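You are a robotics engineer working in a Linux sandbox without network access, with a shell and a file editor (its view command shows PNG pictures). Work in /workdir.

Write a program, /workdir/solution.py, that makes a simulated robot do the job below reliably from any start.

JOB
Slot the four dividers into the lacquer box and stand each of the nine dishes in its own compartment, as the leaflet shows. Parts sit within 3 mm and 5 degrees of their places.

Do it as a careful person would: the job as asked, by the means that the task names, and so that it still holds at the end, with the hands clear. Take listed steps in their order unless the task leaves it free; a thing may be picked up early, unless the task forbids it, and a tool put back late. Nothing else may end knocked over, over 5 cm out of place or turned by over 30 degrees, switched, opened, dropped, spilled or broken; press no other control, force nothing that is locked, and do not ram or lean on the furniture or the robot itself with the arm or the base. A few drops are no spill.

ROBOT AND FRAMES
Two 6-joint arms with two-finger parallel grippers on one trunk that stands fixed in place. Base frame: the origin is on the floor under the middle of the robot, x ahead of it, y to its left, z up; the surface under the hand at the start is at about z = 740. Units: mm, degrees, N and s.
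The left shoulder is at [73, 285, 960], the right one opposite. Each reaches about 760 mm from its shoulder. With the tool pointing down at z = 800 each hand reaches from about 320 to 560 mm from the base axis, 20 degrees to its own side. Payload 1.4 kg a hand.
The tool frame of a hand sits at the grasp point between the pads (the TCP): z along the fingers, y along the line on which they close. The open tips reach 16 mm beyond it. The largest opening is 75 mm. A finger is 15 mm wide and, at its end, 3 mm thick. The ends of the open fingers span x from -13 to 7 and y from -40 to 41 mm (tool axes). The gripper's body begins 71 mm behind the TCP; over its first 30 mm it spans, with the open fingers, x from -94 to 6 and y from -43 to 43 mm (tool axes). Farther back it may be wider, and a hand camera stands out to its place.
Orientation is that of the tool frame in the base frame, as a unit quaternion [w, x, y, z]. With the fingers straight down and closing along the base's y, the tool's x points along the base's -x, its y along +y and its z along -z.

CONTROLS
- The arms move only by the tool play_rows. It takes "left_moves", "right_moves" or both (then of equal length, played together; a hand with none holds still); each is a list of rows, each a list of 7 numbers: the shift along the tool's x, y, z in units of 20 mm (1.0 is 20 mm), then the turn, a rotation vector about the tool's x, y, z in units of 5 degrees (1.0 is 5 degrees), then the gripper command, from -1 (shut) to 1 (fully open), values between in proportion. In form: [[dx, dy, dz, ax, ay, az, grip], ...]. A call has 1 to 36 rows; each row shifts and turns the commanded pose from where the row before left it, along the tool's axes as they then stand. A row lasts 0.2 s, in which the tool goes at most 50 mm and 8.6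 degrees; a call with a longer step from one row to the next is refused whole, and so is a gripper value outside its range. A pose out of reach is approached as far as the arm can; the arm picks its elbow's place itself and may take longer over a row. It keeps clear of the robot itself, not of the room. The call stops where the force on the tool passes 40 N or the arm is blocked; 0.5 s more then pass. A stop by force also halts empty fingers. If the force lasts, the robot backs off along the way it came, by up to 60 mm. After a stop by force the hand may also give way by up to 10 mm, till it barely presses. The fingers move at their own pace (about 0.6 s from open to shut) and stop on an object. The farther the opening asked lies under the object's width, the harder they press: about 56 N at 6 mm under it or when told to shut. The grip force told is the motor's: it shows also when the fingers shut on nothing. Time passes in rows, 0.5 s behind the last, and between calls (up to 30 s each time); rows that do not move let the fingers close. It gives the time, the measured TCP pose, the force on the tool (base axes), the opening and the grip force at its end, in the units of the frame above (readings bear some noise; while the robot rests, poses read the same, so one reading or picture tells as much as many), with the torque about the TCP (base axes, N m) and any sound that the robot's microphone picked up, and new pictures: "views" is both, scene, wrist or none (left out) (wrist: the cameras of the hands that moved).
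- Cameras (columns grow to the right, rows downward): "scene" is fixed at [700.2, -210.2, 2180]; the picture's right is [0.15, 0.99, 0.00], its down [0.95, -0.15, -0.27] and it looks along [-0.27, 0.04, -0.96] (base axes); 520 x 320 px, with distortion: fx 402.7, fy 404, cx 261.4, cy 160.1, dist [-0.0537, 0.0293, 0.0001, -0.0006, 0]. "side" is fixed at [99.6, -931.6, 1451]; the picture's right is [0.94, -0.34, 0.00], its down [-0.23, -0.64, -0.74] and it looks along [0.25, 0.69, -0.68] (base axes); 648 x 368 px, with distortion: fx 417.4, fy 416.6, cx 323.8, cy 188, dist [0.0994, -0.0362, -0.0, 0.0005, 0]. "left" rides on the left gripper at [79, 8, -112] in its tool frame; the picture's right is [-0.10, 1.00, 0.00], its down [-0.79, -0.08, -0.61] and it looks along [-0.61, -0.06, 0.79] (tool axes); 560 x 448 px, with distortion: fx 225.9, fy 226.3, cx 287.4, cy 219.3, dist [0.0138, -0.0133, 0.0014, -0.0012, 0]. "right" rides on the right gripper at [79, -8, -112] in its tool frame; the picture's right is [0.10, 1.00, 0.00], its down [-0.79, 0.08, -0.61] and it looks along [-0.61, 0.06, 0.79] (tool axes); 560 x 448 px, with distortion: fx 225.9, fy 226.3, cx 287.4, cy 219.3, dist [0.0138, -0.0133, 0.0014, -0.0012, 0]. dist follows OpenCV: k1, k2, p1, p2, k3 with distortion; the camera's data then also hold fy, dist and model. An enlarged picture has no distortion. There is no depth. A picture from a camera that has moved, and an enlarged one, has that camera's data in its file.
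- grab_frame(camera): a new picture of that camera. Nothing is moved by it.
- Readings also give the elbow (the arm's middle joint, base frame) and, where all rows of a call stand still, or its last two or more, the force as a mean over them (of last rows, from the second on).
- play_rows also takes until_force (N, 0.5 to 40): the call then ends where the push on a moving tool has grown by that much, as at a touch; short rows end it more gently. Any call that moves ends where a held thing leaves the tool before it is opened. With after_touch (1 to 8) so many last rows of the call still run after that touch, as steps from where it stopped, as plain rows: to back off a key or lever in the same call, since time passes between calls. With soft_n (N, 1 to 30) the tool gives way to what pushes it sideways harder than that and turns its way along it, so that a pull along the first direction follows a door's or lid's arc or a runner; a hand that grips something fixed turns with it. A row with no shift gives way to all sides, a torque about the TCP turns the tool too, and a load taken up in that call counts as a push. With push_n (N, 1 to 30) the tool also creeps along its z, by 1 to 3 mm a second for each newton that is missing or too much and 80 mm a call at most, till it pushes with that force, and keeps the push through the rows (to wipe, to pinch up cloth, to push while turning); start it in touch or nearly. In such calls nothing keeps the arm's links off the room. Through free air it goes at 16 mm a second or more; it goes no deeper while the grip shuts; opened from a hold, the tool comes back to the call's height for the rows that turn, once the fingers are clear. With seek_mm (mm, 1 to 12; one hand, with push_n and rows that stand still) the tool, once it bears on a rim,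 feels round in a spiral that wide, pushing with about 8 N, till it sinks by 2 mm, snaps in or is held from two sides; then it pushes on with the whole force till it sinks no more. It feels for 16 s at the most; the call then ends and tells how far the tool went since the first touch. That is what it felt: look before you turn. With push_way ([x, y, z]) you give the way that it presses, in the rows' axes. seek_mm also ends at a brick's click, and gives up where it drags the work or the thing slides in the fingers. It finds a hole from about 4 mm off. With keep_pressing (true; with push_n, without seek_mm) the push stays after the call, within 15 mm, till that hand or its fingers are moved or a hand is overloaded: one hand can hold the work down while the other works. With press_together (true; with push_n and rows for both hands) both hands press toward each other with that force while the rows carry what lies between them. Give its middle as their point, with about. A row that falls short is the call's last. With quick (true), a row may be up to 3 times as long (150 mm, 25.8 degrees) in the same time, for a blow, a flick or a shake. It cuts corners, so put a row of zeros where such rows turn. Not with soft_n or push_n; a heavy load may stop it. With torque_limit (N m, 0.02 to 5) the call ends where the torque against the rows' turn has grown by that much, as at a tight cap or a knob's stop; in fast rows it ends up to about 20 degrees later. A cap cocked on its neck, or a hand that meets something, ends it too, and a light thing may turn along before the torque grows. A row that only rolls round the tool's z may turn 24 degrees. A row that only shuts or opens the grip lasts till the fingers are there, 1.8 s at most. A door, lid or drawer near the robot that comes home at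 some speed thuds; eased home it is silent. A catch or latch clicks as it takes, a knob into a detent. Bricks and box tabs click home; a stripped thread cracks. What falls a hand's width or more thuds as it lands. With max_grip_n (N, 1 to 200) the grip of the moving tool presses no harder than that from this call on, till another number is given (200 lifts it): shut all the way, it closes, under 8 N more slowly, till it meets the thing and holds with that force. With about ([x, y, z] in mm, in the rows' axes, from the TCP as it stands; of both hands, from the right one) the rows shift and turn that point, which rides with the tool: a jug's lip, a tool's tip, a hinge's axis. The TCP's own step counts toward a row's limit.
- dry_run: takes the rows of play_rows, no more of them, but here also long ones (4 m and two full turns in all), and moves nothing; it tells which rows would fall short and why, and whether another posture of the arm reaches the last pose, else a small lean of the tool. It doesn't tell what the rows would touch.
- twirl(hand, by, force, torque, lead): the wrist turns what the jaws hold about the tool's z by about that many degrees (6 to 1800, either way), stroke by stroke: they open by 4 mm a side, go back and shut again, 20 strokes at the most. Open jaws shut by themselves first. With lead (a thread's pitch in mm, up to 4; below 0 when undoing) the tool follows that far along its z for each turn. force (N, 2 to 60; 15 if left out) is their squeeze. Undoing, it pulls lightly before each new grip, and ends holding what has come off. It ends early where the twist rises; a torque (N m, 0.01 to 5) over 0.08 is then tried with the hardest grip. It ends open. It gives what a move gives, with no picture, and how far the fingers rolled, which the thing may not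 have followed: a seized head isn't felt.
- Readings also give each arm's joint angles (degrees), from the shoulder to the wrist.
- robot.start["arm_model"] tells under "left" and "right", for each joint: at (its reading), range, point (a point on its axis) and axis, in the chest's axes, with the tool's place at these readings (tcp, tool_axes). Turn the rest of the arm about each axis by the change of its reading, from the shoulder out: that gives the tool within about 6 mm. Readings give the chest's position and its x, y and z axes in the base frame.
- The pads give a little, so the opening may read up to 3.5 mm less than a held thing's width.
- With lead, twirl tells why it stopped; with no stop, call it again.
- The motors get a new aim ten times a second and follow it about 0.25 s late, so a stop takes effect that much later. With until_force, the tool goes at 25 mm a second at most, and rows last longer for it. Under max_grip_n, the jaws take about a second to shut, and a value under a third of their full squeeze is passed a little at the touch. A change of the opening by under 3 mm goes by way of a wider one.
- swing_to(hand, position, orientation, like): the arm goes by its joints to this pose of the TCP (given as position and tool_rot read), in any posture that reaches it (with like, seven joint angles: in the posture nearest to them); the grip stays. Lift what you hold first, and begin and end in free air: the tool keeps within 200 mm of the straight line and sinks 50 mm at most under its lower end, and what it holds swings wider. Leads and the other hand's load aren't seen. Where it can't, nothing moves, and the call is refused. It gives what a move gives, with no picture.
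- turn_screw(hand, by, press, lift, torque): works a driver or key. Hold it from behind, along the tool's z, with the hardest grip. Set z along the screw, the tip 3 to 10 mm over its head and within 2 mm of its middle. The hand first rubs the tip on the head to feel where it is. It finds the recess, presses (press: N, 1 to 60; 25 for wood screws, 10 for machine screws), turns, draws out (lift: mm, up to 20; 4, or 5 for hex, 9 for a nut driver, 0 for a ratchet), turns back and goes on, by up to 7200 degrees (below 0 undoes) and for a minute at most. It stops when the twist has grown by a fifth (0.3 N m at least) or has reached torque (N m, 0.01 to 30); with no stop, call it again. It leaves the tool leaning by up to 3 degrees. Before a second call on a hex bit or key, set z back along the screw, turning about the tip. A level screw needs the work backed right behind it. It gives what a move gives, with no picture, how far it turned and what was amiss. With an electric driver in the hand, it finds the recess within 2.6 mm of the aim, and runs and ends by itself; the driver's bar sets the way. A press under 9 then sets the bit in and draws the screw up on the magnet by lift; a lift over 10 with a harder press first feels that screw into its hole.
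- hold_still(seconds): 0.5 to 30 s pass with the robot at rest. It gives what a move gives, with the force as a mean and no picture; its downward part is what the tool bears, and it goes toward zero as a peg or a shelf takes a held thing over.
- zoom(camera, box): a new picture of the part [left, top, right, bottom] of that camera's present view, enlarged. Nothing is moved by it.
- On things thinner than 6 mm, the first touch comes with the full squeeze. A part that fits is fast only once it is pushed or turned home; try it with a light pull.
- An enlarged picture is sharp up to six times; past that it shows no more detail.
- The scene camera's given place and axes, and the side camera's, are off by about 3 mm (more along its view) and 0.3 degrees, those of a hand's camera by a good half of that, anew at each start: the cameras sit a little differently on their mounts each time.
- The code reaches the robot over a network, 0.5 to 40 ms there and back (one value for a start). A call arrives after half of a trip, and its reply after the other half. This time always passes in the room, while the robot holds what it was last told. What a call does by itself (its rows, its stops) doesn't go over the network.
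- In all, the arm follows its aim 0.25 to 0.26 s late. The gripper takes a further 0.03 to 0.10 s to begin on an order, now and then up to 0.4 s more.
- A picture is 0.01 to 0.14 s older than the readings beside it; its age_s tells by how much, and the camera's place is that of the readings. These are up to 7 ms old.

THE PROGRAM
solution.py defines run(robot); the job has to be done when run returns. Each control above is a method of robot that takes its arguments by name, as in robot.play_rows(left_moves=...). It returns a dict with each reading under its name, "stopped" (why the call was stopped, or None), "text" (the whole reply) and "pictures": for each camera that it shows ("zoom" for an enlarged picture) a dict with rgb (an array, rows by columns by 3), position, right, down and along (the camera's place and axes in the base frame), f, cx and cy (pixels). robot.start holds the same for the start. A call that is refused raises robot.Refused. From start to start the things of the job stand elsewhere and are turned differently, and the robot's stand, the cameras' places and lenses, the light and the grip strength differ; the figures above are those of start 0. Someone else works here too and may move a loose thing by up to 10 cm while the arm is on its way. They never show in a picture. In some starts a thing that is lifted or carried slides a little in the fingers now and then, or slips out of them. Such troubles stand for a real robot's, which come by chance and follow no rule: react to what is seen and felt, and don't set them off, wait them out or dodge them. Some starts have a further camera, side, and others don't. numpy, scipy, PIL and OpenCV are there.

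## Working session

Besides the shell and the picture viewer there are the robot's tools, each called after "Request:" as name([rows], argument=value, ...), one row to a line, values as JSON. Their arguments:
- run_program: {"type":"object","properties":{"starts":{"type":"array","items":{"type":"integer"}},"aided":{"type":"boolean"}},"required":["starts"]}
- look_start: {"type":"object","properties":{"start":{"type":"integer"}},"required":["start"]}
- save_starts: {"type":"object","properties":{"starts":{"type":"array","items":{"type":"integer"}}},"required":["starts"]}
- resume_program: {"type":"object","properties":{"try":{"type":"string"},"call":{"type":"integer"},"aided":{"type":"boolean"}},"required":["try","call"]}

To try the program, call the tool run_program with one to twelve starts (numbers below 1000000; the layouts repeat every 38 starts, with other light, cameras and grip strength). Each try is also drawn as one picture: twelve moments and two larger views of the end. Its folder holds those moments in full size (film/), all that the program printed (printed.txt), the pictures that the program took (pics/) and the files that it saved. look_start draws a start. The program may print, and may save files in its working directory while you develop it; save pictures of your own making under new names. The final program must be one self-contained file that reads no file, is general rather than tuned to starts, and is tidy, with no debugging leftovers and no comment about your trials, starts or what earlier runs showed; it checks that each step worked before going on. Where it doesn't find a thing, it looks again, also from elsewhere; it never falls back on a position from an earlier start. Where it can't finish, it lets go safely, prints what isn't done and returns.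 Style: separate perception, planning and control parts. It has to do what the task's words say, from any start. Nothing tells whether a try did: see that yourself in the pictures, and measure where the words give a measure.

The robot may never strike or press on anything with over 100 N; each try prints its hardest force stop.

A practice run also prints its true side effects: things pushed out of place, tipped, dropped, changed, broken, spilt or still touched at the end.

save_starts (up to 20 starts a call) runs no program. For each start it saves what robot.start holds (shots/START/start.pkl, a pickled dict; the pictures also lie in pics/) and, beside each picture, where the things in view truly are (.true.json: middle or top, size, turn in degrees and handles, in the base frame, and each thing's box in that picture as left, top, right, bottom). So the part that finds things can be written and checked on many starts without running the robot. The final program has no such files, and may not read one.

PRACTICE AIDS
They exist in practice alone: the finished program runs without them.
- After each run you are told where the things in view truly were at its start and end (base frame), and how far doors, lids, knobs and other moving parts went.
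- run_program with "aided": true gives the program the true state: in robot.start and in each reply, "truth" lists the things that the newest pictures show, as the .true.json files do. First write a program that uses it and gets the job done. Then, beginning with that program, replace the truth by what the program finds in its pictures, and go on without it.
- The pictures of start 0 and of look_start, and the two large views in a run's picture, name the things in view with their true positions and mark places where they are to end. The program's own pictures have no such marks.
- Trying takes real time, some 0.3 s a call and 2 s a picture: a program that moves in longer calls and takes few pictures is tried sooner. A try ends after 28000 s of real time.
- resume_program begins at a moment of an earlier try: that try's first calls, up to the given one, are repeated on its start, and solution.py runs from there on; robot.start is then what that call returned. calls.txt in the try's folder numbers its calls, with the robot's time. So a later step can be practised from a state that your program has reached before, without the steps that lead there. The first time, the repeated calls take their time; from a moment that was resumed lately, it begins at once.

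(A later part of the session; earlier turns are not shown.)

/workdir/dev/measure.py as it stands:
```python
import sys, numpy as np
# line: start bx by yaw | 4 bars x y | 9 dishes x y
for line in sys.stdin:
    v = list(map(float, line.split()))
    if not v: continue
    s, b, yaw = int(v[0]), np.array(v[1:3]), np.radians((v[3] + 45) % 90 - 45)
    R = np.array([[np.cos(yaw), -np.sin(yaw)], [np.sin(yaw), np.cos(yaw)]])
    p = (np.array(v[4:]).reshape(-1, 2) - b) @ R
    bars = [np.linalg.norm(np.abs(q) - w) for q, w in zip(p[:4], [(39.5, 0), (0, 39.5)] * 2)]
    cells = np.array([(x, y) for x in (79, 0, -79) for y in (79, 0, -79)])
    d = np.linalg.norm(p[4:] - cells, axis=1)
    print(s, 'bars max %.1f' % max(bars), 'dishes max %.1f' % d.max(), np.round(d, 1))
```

Request:
run_program(starts=[213,214,215,216,217,218,219,220,221,222,223,224])

```text
start 213: the program ran to its end; ended at 768 s after 410 calls; force stops 0; side effects: none; picture: runs/061_start213/film.png
truly, at the start (base frame, mm): lacquer box middle [370.0, 55.0, 755.0], turned -90.0 degrees; plain divider middle [405.0, 365.0, 755.0], turned 2.0 degrees; black divider middle [403.0, 415.0, 755.0], turned 2.0 degrees; plain divider middle [409.0, 265.0, 755.0], turned 2.0 degrees; black divider middle [407.0, 315.0, 755.0], turned 2.0 degrees; black bean dish middle [630.0, -247.0, 760.0], turned 118.0 degrees; egg roll dish middle [545.0, 96.0, 760.0], turned 85.0 degrees; kelp roll dish middle [339.0, -235.0, 764.0], turned 26.0 degrees; fish cake dish middle [650.0, -346.0, 760.0], turned 72.0 degrees; prawn dish middle [514.0, -128.0, 764.0], turned 6.0 degrees; chestnut dish middle [548.0, -29.0, 760.0], turned 19.0 degrees; lotus root dish middle [205.0, -291.0,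 760.0], turned -97.0 degrees; salmon roe dish middle [457.0, -404.0, 760.0], turned 46.0 degrees; carrot dish middle [474.0, -222.0, 764.0], turned 80.0 degrees; divider tray middle [406.0, 340.0, 746.0], turned -88.0 degrees; lacquer box leaflet middle [695.0, 55.0, 873.0], turned -90.0 degrees
truly, at the end (base frame, mm): lacquer box middle [370.0, 55.0, 755.0], turned -90.0 degrees; plain divider middle [410.0, 55.0, 758.0], turned -90.0 degrees; black divider middle [371.0, 94.0, 758.0], turned 0.0 degrees; plain divider middle [331.0, 55.0, 758.0], turned -90.0 degrees; black divider middle [370.0, 15.0, 758.0], turned 0.0 degrees; black bean dish middle [449.0, 134.0, 767.0], turned 158.0 degrees; egg roll dish middle [449.0, 54.0, 767.0], turned 56.0 degrees; kelp roll dish middle [449.0, -24.0, 767.0], turned 46.0 degrees; fish cake dish middle [370.0, 133.0, 767.0], turned 122.0 degrees; prawn dish middle [371.0, 55.0, 767.0], turned 37.0 degrees; chestnut dish middle [371.0, -24.0, 767.0], turned 29.0 degrees; lotus root dish middle [290.0, 132.0, 767.0], turned -46.0 degrees; salmon roe dish middle [292.0, 54.0, 767.0], turned 95.0 degrees; carrot dish middle [291.0, -24.0, 767.0], turned 109.0 degrees; divider tray middle [406.0, 340.0, 746.0], turned -88.0 degrees
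All dividers and dishes are in their places.

start 214: the program ran to its end; ended at 811 s after 432 calls; force stops 0; side effects: none; picture: runs/061_start214/film.png
truly, at the start (base frame, mm): lacquer box middle [466.0, -95.0, 755.0], turned -91.0 degrees; plain divider middle [503.0, 222.0, 755.0], turned -3.0 degrees; black divider middle [505.0, 272.0, 755.0], turned -3.0 degrees; plain divider middle [498.0, 122.0, 755.0], turned -3.0 degrees; black divider middle [500.0, 172.0, 755.0], turned -3.0 degrees; black bean dish middle [490.0, -471.0, 764.0], turned 160.0 degrees; egg roll dish middle [765.0, -366.0, 760.0], turned -79.0 degrees; kelp roll dish middle [442.0, -367.0, 764.0], turned -102.0 degrees; fish cake dish middle [522.0, -560.0, 760.0], turned -122.0 degrees; prawn dish middle [330.0, -316.0, 762.0], turned 117.0 degrees; chestnut dish middle [615.0, -375.0, 764.0], turned 95.0 degrees; lotus root dish middle [727.0, -546.0, 760.0], turned 29.0 degrees; salmon roe dish middle [372.0, -576.0, 760.0], turned -89.0 degrees; carrot dish middle [649.0, -198.0, 760.0], turned -17.0 degrees; serving tray middle [515.0, -375.0, 746.0], turned -90.0 degrees; divider tray middle [501.0, 197.0, 746.0], turned -93.0 degrees
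truly, at the end (base frame, mm): lacquer box middle [466.0, -95.0, 755.0], turned -91.0 degrees; plain divider middle [427.0, -95.0, 758.0], turned -91.0 degrees; black divider middle [465.0, -135.0, 758.0], turned -1.0 degrees; plain divider middle [506.0, -96.0, 758.0], turned 89.0 degrees; black divider middle [467.0, -56.0, 758.0], turned -1.0 degrees; black bean dish middle [548.0, -17.0, 767.0], turned -140.0 degrees; egg roll dish middle [546.0, -96.0, 767.0], turned -57.0 degrees; kelp roll dish middle [544.0, -176.0, 767.0], turned -52.0 degrees; fish cake dish middle [469.0, -16.0, 767.0], turned -52.0 degrees; prawn dish middle [467.0, -95.0, 767.0], turned 158.0 degrees; chestnut dish middle [465.0, -175.0, 767.0], turned 145.0 degrees; lotus root dish middle [390.0, -15.0, 767.0], turned 86.0 degrees; salmon roe dish middle [387.0, -95.0, 767.0], turned -10.0 degrees; carrot dish middle [386.0, -172.0, 767.0], turned 13.0 degrees
All dividers and dishes are in their places.

start 215: the program ran to its end; ended at 919 s after 515 calls; force stops 0; side effects: none; picture: runs/061_start215/film.png
truly, at the start (base frame, mm): lacquer box middle [405.0, 9.0, 755.0], turned -91.0 degrees; plain divider middle [463.0, 322.0, 755.0], turned -5.0 degrees; black divider middle [467.0, 372.0, 755.0], turned -5.0 degrees; plain divider middle [455.0, 223.0, 755.0], turned -5.0 degrees; black divider middle [459.0, 273.0, 755.0], turned -5.0 degrees; black bean dish middle [528.0, -512.0, 760.0], turned 54.0 degrees; egg roll dish middle [671.0, -302.0, 760.0], turned -38.0 degrees; kelp roll dish middle [378.0, -362.0, 764.0], turned 149.0 degrees; fish cake dish middle [601.0, -49.0, 760.0], turned -63.0 degrees; prawn dish middle [469.0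, -371.0, 764.0], turned -130.0 degrees; chestnut dish middle [555.0, -324.0, 764.0], turned 162.0 degrees; lotus root dish middle [280.0, -265.0, 762.0], turned -6.0 degrees; salmon roe dish middle [626.0, -461.0, 760.0], turned 164.0 degrees; carrot dish middle [504.0, -199.0, 764.0], turned -103.0 degrees; serving tray middle [465.0, -275.0, 746.0], turned -90.0 degrees; divider tray middle [461.0, 297.0, 746.0], turned -95.0 degrees
truly, at the end (base frame, mm): lacquer box middle [405.0, 9.0, 755.0], turned -91.0 degrees; plain divider middle [365.0, 10.0, 758.0], turned -91.0 degrees; black divider middle [406.0, 48.0, 758.0], turned -1.0 degrees; plain divider middle [444.0, 8.0, 758.0], turned -91.0 degrees; black divider middle [404.0, -31.0, 758.0], turned -1.0 degrees; black bean dish middle [486.0, 86.0, 767.0], turned -43.0 degrees; egg roll dish middle [484.0, 7.0, 767.0], turned 12.0 degrees; kelp roll dish middle [482.0, -72.0, 767.0], turned -161.0 degrees; fish cake dish middle [407.0, 87.0, 767.0], turned -45.0 degrees; prawn dish middle [404.0, 9.0, 767.0], turned -79.0 degrees; chestnut dish middle [403.0, -71.0, 767.0], turned -149.0 degrees; lotus root dish middle [328.0, 91.0, 767.0], turned 79.0 degrees; salmon roe dish middle [327.0, 11.0, 767.0], turned -136.0 degrees; carrot dish middle [325.0, -68.0, 767.0], turned -37.0 degrees; divider tray middle [461.0, 298.0, 746.0], turned -95.0 degrees
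Setback: the hand's camera does not show the black bean dish where it was
Setback: the right arm was stopped: stopped in row 9 (right hand): the held thing left the tool; the commanded pose is now the measured one
All dividers and dishes are in their places.

start 216: the program ran to its end; ended at 797 s after 440 calls; force stops 0; side effects: none; picture: runs/061_start216/film.png
truly, at the start (base frame, mm): lacquer box middle [414.0, 2.0, 755.0], turned -91.0 degrees; plain divider middle [448.0, 322.0, 755.0], turned 1.0 degrees; black divider middle [447.0, 372.0, 755.0], turned 1.0 degrees; plain divider middle [449.0, 222.0, 755.0], turned 1.0 degrees; black divider middle [448.0, 272.0, 755.0], turned 1.0 degrees; black bean dish middle [418.0, -496.0, 760.0], turned 44.0 degrees; egg roll dish middle [534.0, -284.0, 764.0], turned 71.0 degrees; kelp roll dish middle [365.0, -275.0, 764.0], turned -16.0 degrees; fish cake dish middle [591.0, -9.0, 760.0], turned -21.0 degrees; prawn dish middle [280.0, -207.0, 762.0], turned -137.0 degrees; chestnut dish middle [473.0, -202.0, 764.0], turned 76.0 degrees; lotus root dish middle [386.0, -365.0, 764.0], turned -138.0 degrees; salmon roe dish middle [594.0, -101.0, 760.0], turned -96.0 degrees; carrot dish middle [571.0, -366.0, 764.0], turned -117.0 degrees; divider tray middle [448.0, 297.0, 746.0], turned -89.0 degrees; serving tray middle [465.0, -275.0, 746.0], turned -90.0 degrees
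truly, at the end (base frame, mm): lacquer box middle [414.0, 2.0, 755.0], turned -91.0 degrees; plain divider middle [453.0, 1.0, 758.0], turned -91.0 degrees; black divider middle [414.0, 41.0, 758.0], turned -1.0 degrees; plain divider middle [374.0, 2.0, 758.0], turned -91.0 degrees; black divider middle [413.0, -38.0, 758.0], turned -1.0 degrees; black bean dish middle [495.0, 79.0, 767.0], turned 114.0 degrees; egg roll dish middle [493.0, 2.0, 767.0], turned 122.0 degrees; kelp roll dish middle [491.0, -78.0, 767.0], turned 34.0 degrees; fish cake dish middle [414.0, 81.0, 767.0], turned -10.0 degrees; prawn dish middle [413.0, 2.0, 767.0], turned 135.0 degrees; chestnut dish middle [412.0, -78.0, 767.0], turned 116.0 degrees; lotus root dish middle [336.0, 82.0, 767.0], turned -70.0 degrees; salmon roe dish middle [333.0, 2.0, 767.0], turned -76.0 degrees; carrot dish middle [333.0, -75.0, 767.0], turned -118.0 degrees; divider tray middle [448.0, 297.0, 746.0], turned -89.0 degrees
Setback: the right arm was stopped: stopped in row 15 (right hand): the held thing left the tool; the commanded pose is now the measured one
All dividers and dishes are in their places.

start 217: the program ran to its end; ended at 732 s after 392 calls; force stops 0; side effects: none; picture: runs/061_start217/film.png
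truly, at the start (base frame, mm): lacquer box middle [352.0, -57.0, 755.0], turned -90.0 degrees; plain divider middle [415.0, 260.0, 755.0], turned 0.0 degrees; black divider middle [415.0, 310.0, 755.0], turned 0.0 degrees; plain divider middle [415.0, 160.0, 755.0], turned 0.0 degrees; black divider middle [415.0, 210.0, 755.0], turned 0.0 degrees; black bean dish middle [230.0, -373.0, 762.0], turned -15.0 degrees; egg roll dish middle [726.0, -333.0, 760.0], turned -27.0 degrees; kelp roll dish middle [382.0, -527.0, 760.0], turned 50.0 degrees; fish cake dish middle [513.0, -386.0, 764.0], turned 108.0 degrees; prawn dish middle [532.0, -45.0, 760.0], turned 94.0 degrees; chestnut dish middle [532.0, -122.0, 760.0], turned -65.0 degrees; lotus root dish middle [348.0, -301.0, 764.0], turned -156.0 degrees; salmon roe dish middle [538.0, -273.0, 764.0], turned -59.0 degrees; carrot dish middle [435.0, -417.0, 764.0], turned -73.0 degrees; serving tray middle [415.0, -325.0, 746.0], turned -90.0 degrees; divider tray middle [415.0, 235.0, 746.0], turned -90.0 degrees
truly, at the end (base frame, mm): lacquer box middle [352.0, -57.0, 755.0], turned -90.0 degrees; plain divider middle [313.0, -57.0, 758.0], turned -90.0 degrees; black divider middle [352.0, -17.0, 758.0], turned 0.0 degrees; plain divider middle [392.0, -57.0, 758.0], turned -90.0 degrees; black divider middle [352.0, -96.0, 758.0], turned 0.0 degrees; black bean dish middle [433.0, 22.0, 767.0], turned 74.0 degrees; egg roll dish middle [431.0, -57.0, 767.0], turned 13.0 degrees; kelp roll dish middle [432.0, -136.0, 767.0], turned 132.0 degrees; fish cake dish middle [353.0, 21.0, 767.0], turned 169.0 degrees; prawn dish middle [353.0, -57.0, 767.0], turned 94.0 degrees; chestnut dish middle [352.0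, -137.0, 767.0], turned -25.0 degrees; lotus root dish middle [274.0, 22.0, 767.0], turned -116.0 degrees; salmon roe dish middle [274.0, -57.0, 767.0], turned -19.0 degrees; carrot dish middle [273.0, -136.0, 767.0], turned -13.0 degrees; divider tray middle [415.0, 235.0, 746.0], turned -90.0 degrees
All dividers and dishes are in their places.

start 218: the program ran to its end; ended at 790 s after 427 calls; force stops 0; side effects: none; picture: runs/061_start218/film.png
truly, at the start (base frame, mm): lacquer box middle [404.0, -47.0, 755.0], turned -92.0 degrees; plain divider middle [461.0, 265.0, 755.0], turned 3.0 degrees; black divider middle [458.0, 315.0, 755.0], turned 3.0 degrees; plain divider middle [466.0, 166.0, 755.0], turned 3.0 degrees; black divider middle [463.0, 215.0, 755.0], turned 3.0 degrees; black bean dish middle [793.0, -356.0, 760.0], turned -21.0 degrees; egg roll dish middle [577.0, -54.0, 760.0], turned 96.0 degrees; kelp roll dish middle [552.0, -546.0, 760.0], turned 169.0 degrees; fish cake dish middle [450.0, -522.0, 760.0], turned 16.0 degrees; prawn dish middle [280.0, -284.0, 762.0], turned -64.0 degrees; chestnut dish middle [565.0, -325.0, 764.0], turned 95.0 degrees; lotus root dish middle [418.0, -389.0, 764.0], turned 167.0 degrees; salmon roe dish middle [475.0, -228.0, 764.0], turned -63.0 degrees; carrot dish middle [565.0, -411.0, 764.0], turned 122.0 degrees; serving tray middle [465.0, -325.0, 746.0], turned -90.0 degrees; divider tray middle [462.0, 240.0, 746.0], turned -87.0 degrees
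truly, at the end (base frame, mm): lacquer box middle [404.0, -47.0, 755.0], turned -92.0 degrees; plain divider middle [444.0, -49.0, 758.0], turned -92.0 degrees; black divider middle [406.0, -8.0, 758.0], turned -2.0 degrees; plain divider middle [365.0, -46.0, 758.0], turned -92.0 degrees; black divider middle [403.0, -87.0, 758.0], turned -2.0 degrees; black bean dish middle [487.0, 29.0, 767.0], turned 26.0 degrees; egg roll dish middle [483.0, -50.0, 767.0], turned 114.0 degrees; kelp roll dish middle [481.0, -129.0, 767.0], turned -121.0 degrees; fish cake dish middle [407.0, 31.0, 767.0], turned 87.0 degrees; prawn dish middle [405.0, -47.0, 767.0], turned -63.0 degrees; chestnut dish middle [402.0, -126.0, 767.0], turned 135.0 degrees; lotus root dish middle [328.0, 34.0, 767.0], turned -142.0 degrees; salmon roe dish middle [325.0, -45.0, 767.0], turned -23.0 degrees; carrot dish middle [324.0, -125.0, 767.0], turned 173.0 degrees; divider tray middle [462.0, 241.0, 746.0], turned -87.0 degrees
All dividers and dishes are in their places.

start 219: the program ran to its end; ended at 752 s after 414 calls; force stops 0; side effects: none; picture: runs/061_start219/film.png
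truly, at the start (base frame, mm): lacquer box middle [331.0, -52.0, 755.0], turned -90.0 degrees; plain divider middle [364.0, 267.0, 755.0], turned -2.0 degrees; black divider middle [366.0, 317.0, 755.0], turned -2.0 degrees; plain divider middle [361.0, 167.0, 755.0], turned -2.0 degrees; black divider middle [362.0, 217.0, 755.0], turned -2.0 degrees; black bean dish middle [372.0, -534.0, 760.0], turned 31.0 degrees; egg roll dish middle [465.0, -243.0, 764.0], turned -53.0 degrees; kelp roll dish middle [265.0, -325.0, 764.0], turned -16.0 degrees; fish cake dish middle [582.0, -341.0, 760.0], turned -62.0 degrees; prawn dish middle [233.0, -247.0, 764.0], turned -160.0 degrees; chestnut dish middle [269.0, -513.0, 760.0], turned -109.0 degrees; lotus root dish middle [482.0, -416.0, 764.0], turned 72.0 degrees; salmon roe dish middle [365.0, -243.0, 764.0], turned 169.0 degrees; carrot dish middle [384.0, -373.0, 764.0], turned -71.0 degrees; serving tray middle [365.0, -325.0, 746.0], turned -90.0 degrees; divider tray middle [363.0, 242.0, 746.0], turned -92.0 degrees
truly, at the end (base frame, mm): lacquer box middle [331.0, -52.0, 755.0], turned -90.0 degrees; plain divider middle [370.0, -52.0, 758.0], turned -90.0 degrees; black divider middle [331.0, -92.0, 758.0], turned 0.0 degrees; plain divider middle [291.0, -52.0, 758.0], turned -90.0 degrees; black divider middle [330.0, -13.0, 758.0], turned 0.0 degrees; black bean dish middle [410.0, 27.0, 767.0], turned 111.0 degrees; egg roll dish middle [410.0, -52.0, 767.0], turned -13.0 degrees; kelp roll dish middle [411.0, -131.0, 767.0], turned 73.0 degrees; fish cake dish middle [330.0, 28.0, 767.0], turned 6.0 degrees; prawn dish middle [331.0, -52.0, 767.0], turned -129.0 degrees; chestnut dish middle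 [330.0, -132.0, 767.0], turned 9.0 degrees; lotus root dish middle [251.0, 26.0, 767.0], turned 142.0 degrees; salmon roe dish middle [252.0, -53.0, 767.0], turned -172.0 degrees; carrot dish middle [252.0, -132.0, 767.0], turned -1.0 degrees; divider tray middle [363.0, 242.0, 746.0], turned -92.0 degrees; serving tray middle [366.0, -325.0, 746.0], turned -90.0 degrees
Setback: the hand's camera does not show the salmon roe dish where it was
All dividers and dishes are in their places.

start 220: the program ran to its end; ended at 717 s after 400 calls; force stops 0; side effects: none; picture: runs/061_start220/film.png
truly, at the start (base frame, mm): lacquer box middle [412.0, 0.0, 755.0], turned -87.0 degrees; plain divider middle [456.0, 322.0, 755.0], turned 2.0 degrees; black divider middle [454.0, 372.0, 755.0], turned 2.0 degrees; plain divider middle [459.0, 222.0, 755.0], turned 2.0 degrees; black divider middle [457.0, 272.0, 755.0], turned 2.0 degrees; black bean dish middle [453.0, -476.0, 760.0], turned -4.0 degrees; egg roll dish middle [591.0, -55.0, 760.0], turned 61.0 degrees; kelp roll dish middle [418.0, -320.0, 764.0], turned -38.0 degrees; fish cake dish middle [319.0, -474.0, 760.0], turned -130.0 degrees; prawn dish middle [365.0, -193.0, 764.0], turned 58.0 degrees; chestnut dish middle [534.0, -464.0, 760.0], turned 118.0 degrees; lotus root dish middle [582.0, -250.0, 764.0], turned 43.0 degrees; salmon roe dish middle [541.0, -359.0, 764.0], turned 14.0 degrees; carrot dish middle [492.0, -221.0, 764.0], turned 31.0 degrees; divider tray middle [456.0, 297.0, 746.0], turned -88.0 degrees; serving tray middle [465.0, -275.0, 746.0], turned -90.0 degrees
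truly, at the end (base frame, mm): lacquer box middle [411.0, 0.0, 755.0], turned -87.0 degrees; plain divider middle [372.0, -3.0, 758.0], turned -87.0 degrees; black divider middle [409.0, 39.0, 758.0], turned 3.0 degrees; plain divider middle [451.0, 2.0, 758.0], turned -87.0 degrees; black divider middle [413.0, -40.0, 758.0], turned 3.0 degrees; black bean dish middle [487.0, 82.0, 767.0], turned 66.0 degrees; egg roll dish middle [490.0, 5.0, 767.0], turned 92.0 degrees; kelp roll dish middle [495.0, -74.0, 767.0], turned 12.0 degrees; fish cake dish middle [406.0, 78.0, 767.0], turned -51.0 degrees; prawn dish middle [411.0, 0.0, 767.0], turned 88.0 degrees; chestnut dish middle [416.0, -79.0, 767.0], turned -173.0 degrees; lotus root dish middle [327.0, 73.0, 767.0], turned 93.0 degrees; salmon roe dish middle [333.0, -6.0, 767.0], turned 74.0 degrees; carrot dish middle [338.0, -85.0, 767.0], turned 71.0 degrees; divider tray middle [456.0, 297.0, 746.0], turned -88.0 degrees
All dividers and dishes are in their places.

start 221: the program ran to its end; ended at 934 s after 497 calls; force stops 0; side effects: none; picture: runs/061_start221/film.png
truly, at the start (base frame, mm): lacquer box middle [311.0, 13.0, 755.0], turned -88.0 degrees; plain divider middle [348.0, 312.0, 755.0], turned -1.0 degrees; black divider middle [348.0, 362.0, 755.0], turned -1.0 degrees; plain divider middle [346.0, 212.0, 755.0], turned -1.0 degrees; black divider middle [347.0, 262.0, 755.0], turned -1.0 degrees; black bean dish middle [550.0, -304.0, 761.0], turned -42.0 degrees; egg roll dish middle [465.0, -193.0, 764.0], turned -53.0 degrees; kelp roll dish middle [265.0, -275.0, 764.0], turned -16.0 degrees; fish cake dish middle [438.0, -486.0, 760.0], turned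 109.0 degrees; prawn dish middle [248.0, -194.0, 764.0], turned 180.0 degrees; chestnut dish middle [465.0, -275.0, 764.0], turned 95.0 degrees; lotus root dish middle [314.0, -467.0, 760.0], turned -124.0 degrees; salmon roe dish middle [503.0, -82.0, 760.0], turned -87.0 degrees; carrot dish middle [365.0, -275.0, 764.0], turned -154.0 degrees; divider tray middle [347.0, 287.0, 746.0], turned -91.0 degrees; serving tray middle [365.0, -275.0, 746.0], turned -90.0 degrees
truly, at the end (base frame, mm): lacquer box middle [304.0, 28.0, 755.0], turned -89.0 degrees; plain divider middle [344.0, 28.0, 758.0], turned -89.0 degrees; black divider middle [304.0, 67.0, 758.0], turned 1.0 degrees; plain divider middle [265.0, 27.0, 758.0], turned -89.0 degrees; black divider middle [305.0, -12.0, 758.0], turned 1.0 degrees; black bean dish middle [383.0, 108.0, 767.0], turned 8.0 degrees; egg roll dish middle [383.0, 28.0, 767.0], turned -33.0 degrees; kelp roll dish middle [385.0, -50.0, 767.0], turned 84.0 degrees; fish cake dish middle [305.0, 107.0, 767.0], turned 180.0 degrees; prawn dish middle [305.0, 28.0, 767.0], turned 171.0 degrees; chestnut dish middle [305.0, -52.0, 767.0], turned 144.0 degrees; lotus root dish middle [225.0, 107.0, 767.0], turned -24.0 degrees; salmon roe dish middle [224.0, 26.0, 767.0], turned -167.0 degrees; carrot dish middle [226.0, -53.0, 767.0], turned -93.0 degrees; divider tray middle [347.0, 287.0, 746.0], turned -91.0 degrees
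Setback: the box has moved
All dividers and dishes are in their places.

start 222: the program ran to its end; ended at 839 s after 473 calls; force stops 0; side effects: none; picture: runs/061_start222/film.png
truly, at the start (base frame, mm): lacquer box middle [510.0, 52.0, 755.0], turned -84.0 degrees; plain divider middle [571.0, 368.0, 755.0], turned 1.0 degrees; black divider middle [570.0, 418.0, 755.0], turned 1.0 degrees; plain divider middle [572.0, 268.0, 755.0], turned 1.0 degrees; black divider middle [571.0, 318.0, 755.0], turned 1.0 degrees; black bean dish middle [485.0, -300.0, 764.0], turned 14.0 degrees; egg roll dish middle [665.0, -143.0, 764.0], turned -53.0 degrees; kelp roll dish middle [623.0, -421.0, 760.0], turned -135.0 degrees; fish cake dish middle [493.0, -435.0, 760.0], turned 168.0 degrees; prawn dish middle [382.0, -361.0, 762.0], turned 172.0 degrees; chestnut dish middle [671.0, -308.0, 764.0], turned 156.0 degrees; lotus root dish middle [380.0, -245.0, 762.0], turned -103.0 degrees; salmon roe dish middle [565.0, -143.0, 764.0], turned 169.0 degrees; carrot dish middle [486.0, -215.0, 764.0], turned -18.0 degrees; divider tray middle [571.0, 343.0, 746.0], turned -89.0 degrees
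truly, at the end (base frame, mm): lacquer box middle [510.0, 52.0, 755.0], turned -84.0 degrees; plain divider middle [470.0, 48.0, 758.0], turned -84.0 degrees; black divider middle [506.0, 91.0, 758.0], turned 6.0 degrees; plain divider middle [549.0, 56.0, 758.0], turned -84.0 degrees; black divider middle [514.0, 12.0, 758.0], turned 6.0 degrees; black bean dish middle [580.0, 139.0, 767.0], turned 61.0 degrees; egg roll dish middle [589.0, 60.0, 767.0], turned -12.0 degrees; kelp roll dish middle [598.0, -18.0, 767.0], turned -75.0 degrees; fish cake dish middle [503.0, 130.0, 767.0], turned -134.0 degrees; prawn dish middle [510.0, 51.0, 767.0], turned -127.0 degrees; chestnut dish middle [518.0, -29.0, 767.0], turned -152.0 degrees; lotus root dish middle [425.0, 122.0, 767.0], turned -62.0 degrees; salmon roe dish middle [431.0, 44.0, 767.0], turned -159.0 degrees; carrot dish middle [440.0, -35.0, 767.0], turned 11.0 degrees
All dividers and dishes are in their places.

start 223: the program ran to its end; ended at 717 s after 388 calls; force stops 0; side effects: none; picture: runs/061_start223/film.png
truly, at the start (base frame, mm): lacquer box middle [404.0, -98.0, 755.0], turned -93.0 degrees; plain divider middle [415.0, 210.0, 755.0], turned 0.0 degrees; black divider middle [415.0, 260.0, 755.0], turned 0.0 degrees; plain divider middle [415.0, 110.0, 755.0], turned 0.0 degrees; black divider middle [415.0, 160.0, 755.0], turned 0.0 degrees; black bean dish middle [634.0, -407.0, 760.0], turned -1.0 degrees; egg roll dish middle [395.0, -299.0, 764.0], turned 91.0 degrees; kelp roll dish middle [315.0, -375.0, 764.0], turned -16.0 degrees; fish cake dish middle [457.0, -558.0, 760.0], turned 25.0 degrees; prawn dish middle [497.0, -279.0, 764.0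], turned -110.0 degrees; chestnut dish middle [414.0, -461.0, 764.0], turned 125.0 degrees; lotus root dish middle [287.0, -460.0, 764.0], turned -43.0 degrees; salmon roe dish middle [502.0, -470.0, 764.0], turned -156.0 degrees; carrot dish middle [463.0, -379.0, 764.0], turned -68.0 degrees; divider tray middle [415.0, 185.0, 746.0], turned -90.0 degrees; serving tray middle [415.0, -375.0, 746.0], turned -90.0 degrees
truly, at the end (base frame, mm): lacquer box middle [404.0, -98.0, 755.0], turned -93.0 degrees; plain divider middle [364.0, -96.0, 758.0], turned -93.0 degrees; black divider middle [401.0, -137.0, 758.0], turned -3.0 degrees; plain divider middle [443.0, -100.0, 758.0], turned 87.0 degrees; black divider middle [406.0, -58.0, 758.0], turned -3.0 degrees; black bean dish middle [486.0, -24.0, 767.0], turned 48.0 degrees; egg roll dish middle [483.0, -103.0, 767.0], turned 132.0 degrees; kelp roll dish middle [477.0, -181.0, 767.0], turned 45.0 degrees; fish cake dish middle [409.0, -19.0, 767.0], turned 95.0 degrees; prawn dish middle [404.0, -98.0, 767.0], turned -70.0 degrees; chestnut dish middle [399.0, -177.0, 767.0], turned -177.0 degrees; lotus root dish middle [329.0, -15.0, 767.0], turned 47.0 degrees; salmon roe dish middle [325.0, -94.0, 767.0], turned -95.0 degrees; carrot dish middle [321.0, -172.0, 767.0], turned -17.0 degrees; divider tray middle [415.0, 185.0, 746.0], turned -90.0 degrees
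All dividers and dishes are in their places.

start 224: the program ran to its end; ended at 1534 s after 851 calls; force stops 0; side effects: none; picture: runs/061_start224/film.png
truly, at the start (base frame, mm): lacquer box middle [506.0, -42.0, 755.0], turned 97.0 degrees; plain divider middle [515.0, 260.0, 755.0], turned 0.0 degrees; black divider middle [515.0, 310.0, 755.0], turned 0.0 degrees; plain divider middle [515.0, 160.0, 755.0], turned 0.0 degrees; black divider middle [515.0, 210.0, 755.0], turned 0.0 degrees; black bean dish middle [502.0, -520.0, 760.0], turned 141.0 degrees; egg roll dish middle [615.0, -296.0, 764.0], turned -40.0 degrees; kelp roll dish middle [520.0, -376.0, 764.0], turned 115.0 degrees; fish cake dish middle [753.0, -516.0, 760.0], turned -84.0 degrees; prawn dish middle [330.0, -236.0, 762.0], turned -156.0 degrees; chestnut dish middle [716.0, -403.0, 760.0], turned 166.0 degrees; lotus root dish middle [362.0, -489.0, 760.0], turned 17.0 degrees; salmon roe dish middle [515.0, -243.0, 764.0], turned 169.0 degrees; carrot dish middle [331.0, -367.0, 762.0], turned 117.0 degrees; divider tray middle [515.0, 235.0, 746.0], turned -90.0 degrees; serving tray middle [515.0, -325.0, 746.0], turned -90.0 degrees
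truly, at the end (base frame, mm): lacquer box middle [534.0, -54.0, 755.0], turned 97.0 degrees; plain divider middle [574.0, -50.0, 758.0], turned -83.0 degrees; black divider middle [539.0, -94.0, 758.0], turned 6.0 degrees; plain divider middle [495.0, -58.0, 758.0], turned -84.0 degrees; black divider middle [530.0, -15.0, 758.0], turned 7.0 degrees; black bean dish middle [605.0, 33.0, 767.0], turned -148.0 degrees; egg roll dish middle [613.0, -45.0, 767.0], turned 1.0 degrees; kelp roll dish middle [623.0, -123.0, 767.0], turned 164.0 degrees; fish cake dish middle [527.0, 24.0, 767.0], turned -18.0 degrees; prawn dish middle [535.0, -54.0, 767.0], turned -85.0 degrees; chestnut dish middle [543.0, -133.0, 767.0], turned -143.0 degrees; lotus root dish middle [447.0, 14.0, 767.0], turned 96.0 degrees; salmon roe dish middle [456.0, -64.0, 767.0], turned -152.0 degrees; carrot dish middle [464.0, -143.0, 767.0], turned 178.0 degrees
Setback: the box has moved
Setback: the fingers do not get far enough round the fish cake dish
Setback: the right arm was stopped: stopped in row 10 (right hand): the held thing left the tool; the commanded pose is now the measured one
Setback: the left arm was stopped: stopped in row 11 (left hand): the held thing left the tool; the commanded pose is now the measured one
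All dividers and dishes are in their places.
```

```bash
cd /workdir; python3 dev/measure.py <<'E'
213 370 55 -90 410 55 371 94 331 55 370 15 449 134 449 54 449 -24 370 133 371 55 371 -24 290 132 292 54 291 -24
214 466 -95 -91 427 -95 465 -135 506 -96 467 -56 548 -17 546 -96 544 -176 469 -16 467 -95 465 -175 390 -15 387 -95 386 -172
215 405 9 -91 365 10 406 48 444 8 404 -31 486 86 484 7 482 -72 407 87 404 9 403 -71 328 91 327 11 325 -68
216 414 2 -91 453 1 414 41 374 2 413 -38 495 79 493 2 491 -78 414 81 413 2 412 -78 336 82 333 2 333 -75
217 352 -57 -90 313 -57 352 -17 392 -57 352 -96 433 22 431 -57 432 -136 353 21 353 -57 352 -137 274 22 274 -57 273 -136
218 404 -47 -92 444 -49 406 -8 365 -46 403 -87 487 29 483 -50 481 -129 407 31 405 -47 402 -126 328 34 325 -45 324 -125
219 331 -52 -90 370 -52 331 -92 291 -52 330 -13 410 27 410 -52 411 -131 330 28 331 -52 330 -132 251 26 252 -53 252 -132
220 411 0 -87 372 -3 409 39 451 2 413 -40 487 82 490 5 495 -74 406 78 411 0 416 -79 327 73 333 -6 338 -85
221 304 28 -89 344 28 304 67 265 27 305 -12 383 108 383 28 385 -50 305 107 305 28 305 -52 225 107 224 26 226 -53
222 510 52 -84 470 48 506 91 549 56 514 12 580 139 589 60 598 -18 503 130 510 51 518 -29 425 122 431 44 440 -35
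223 404 -98 -93 364 -96 401 -137 443 -100 406 -58 486 -24 483 -103 477 -181 409 -19 404 -98 399 -177 329 -15 325 -94 321 -172
224 534 -54 97 574 -50 539 -94 495 -58 530 -15 605 33 613 -45 623 -123 527 24 535 -54 543 -133 447 14 456 -64 464 -143
224 534.5 -54.25 96.5 574 -50 539 -94 495 -58 530 -15 605 33 613 -45 623 -123 527 24 535 -54 543 -133 447 14 456 -64 464 -143
E
```

```text
213 bars max 1.1 dishes max 2.2 [0.  1.  0.  1.  1.  1.  2.2 1.4 0. ]
214 bars max 0.8 dishes max 1.7 [1.7 1.1 0.7 1.6 1.  1.1 1.7 1.4 0.7]
215 bars max 0.6 dishes max 1.7 [0.9 0.6 0.9 1.2 1.  1.2 1.7 1.2 0.7]
216 bars max 0.9 dishes max 2.4 [0.9 1.4 0.7 1.4 1.  1.2 0.5 2.4 0.9]
217 bars max 0.5 dishes max 2.0 [2.  0.  1.  1.4 1.  1.  1.  1.  0. ]
218 bars max 0.8 dishes max 2.5 [1.3 0.2 0.9 1.  1.  0.8 0.7 0.8 2.5]
219 bars max 1.1 dishes max 1.4 [0.  0.  1.  1.4 0.  1.4 1.4 1.  1. ]
220 bars max 1.0 dishes max 2.6 [1.6 0.9 1.2 1.2 0.  0.9 2.  2.1 2.6]
221 bars max 0.9 dishes max 2.4 [1.4 1.4 0.7 2.4 1.  1.1 1.9 1.2 0.7]
222 bars max 0.7 dishes max 2.4 [0.4 0.5 1.2 1.4 1.  2.4 1.9 0.5 0.4]
223 bars max 1.0 dishes max 1.8 [1.3 0.9 1.8 0.9 0.  0.9 0.2 0.2 0.8]
224 bars max 1.1 dishes max 2.7 [2.4 0.9 1.  2.7 1.  0.9 1.3 0.6 1.6]
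224 bars max 0.8 dishes max 1.6 [1.  0.3 1.3 1.5 0.6 0.5 1.3 0.8 1.6]
```

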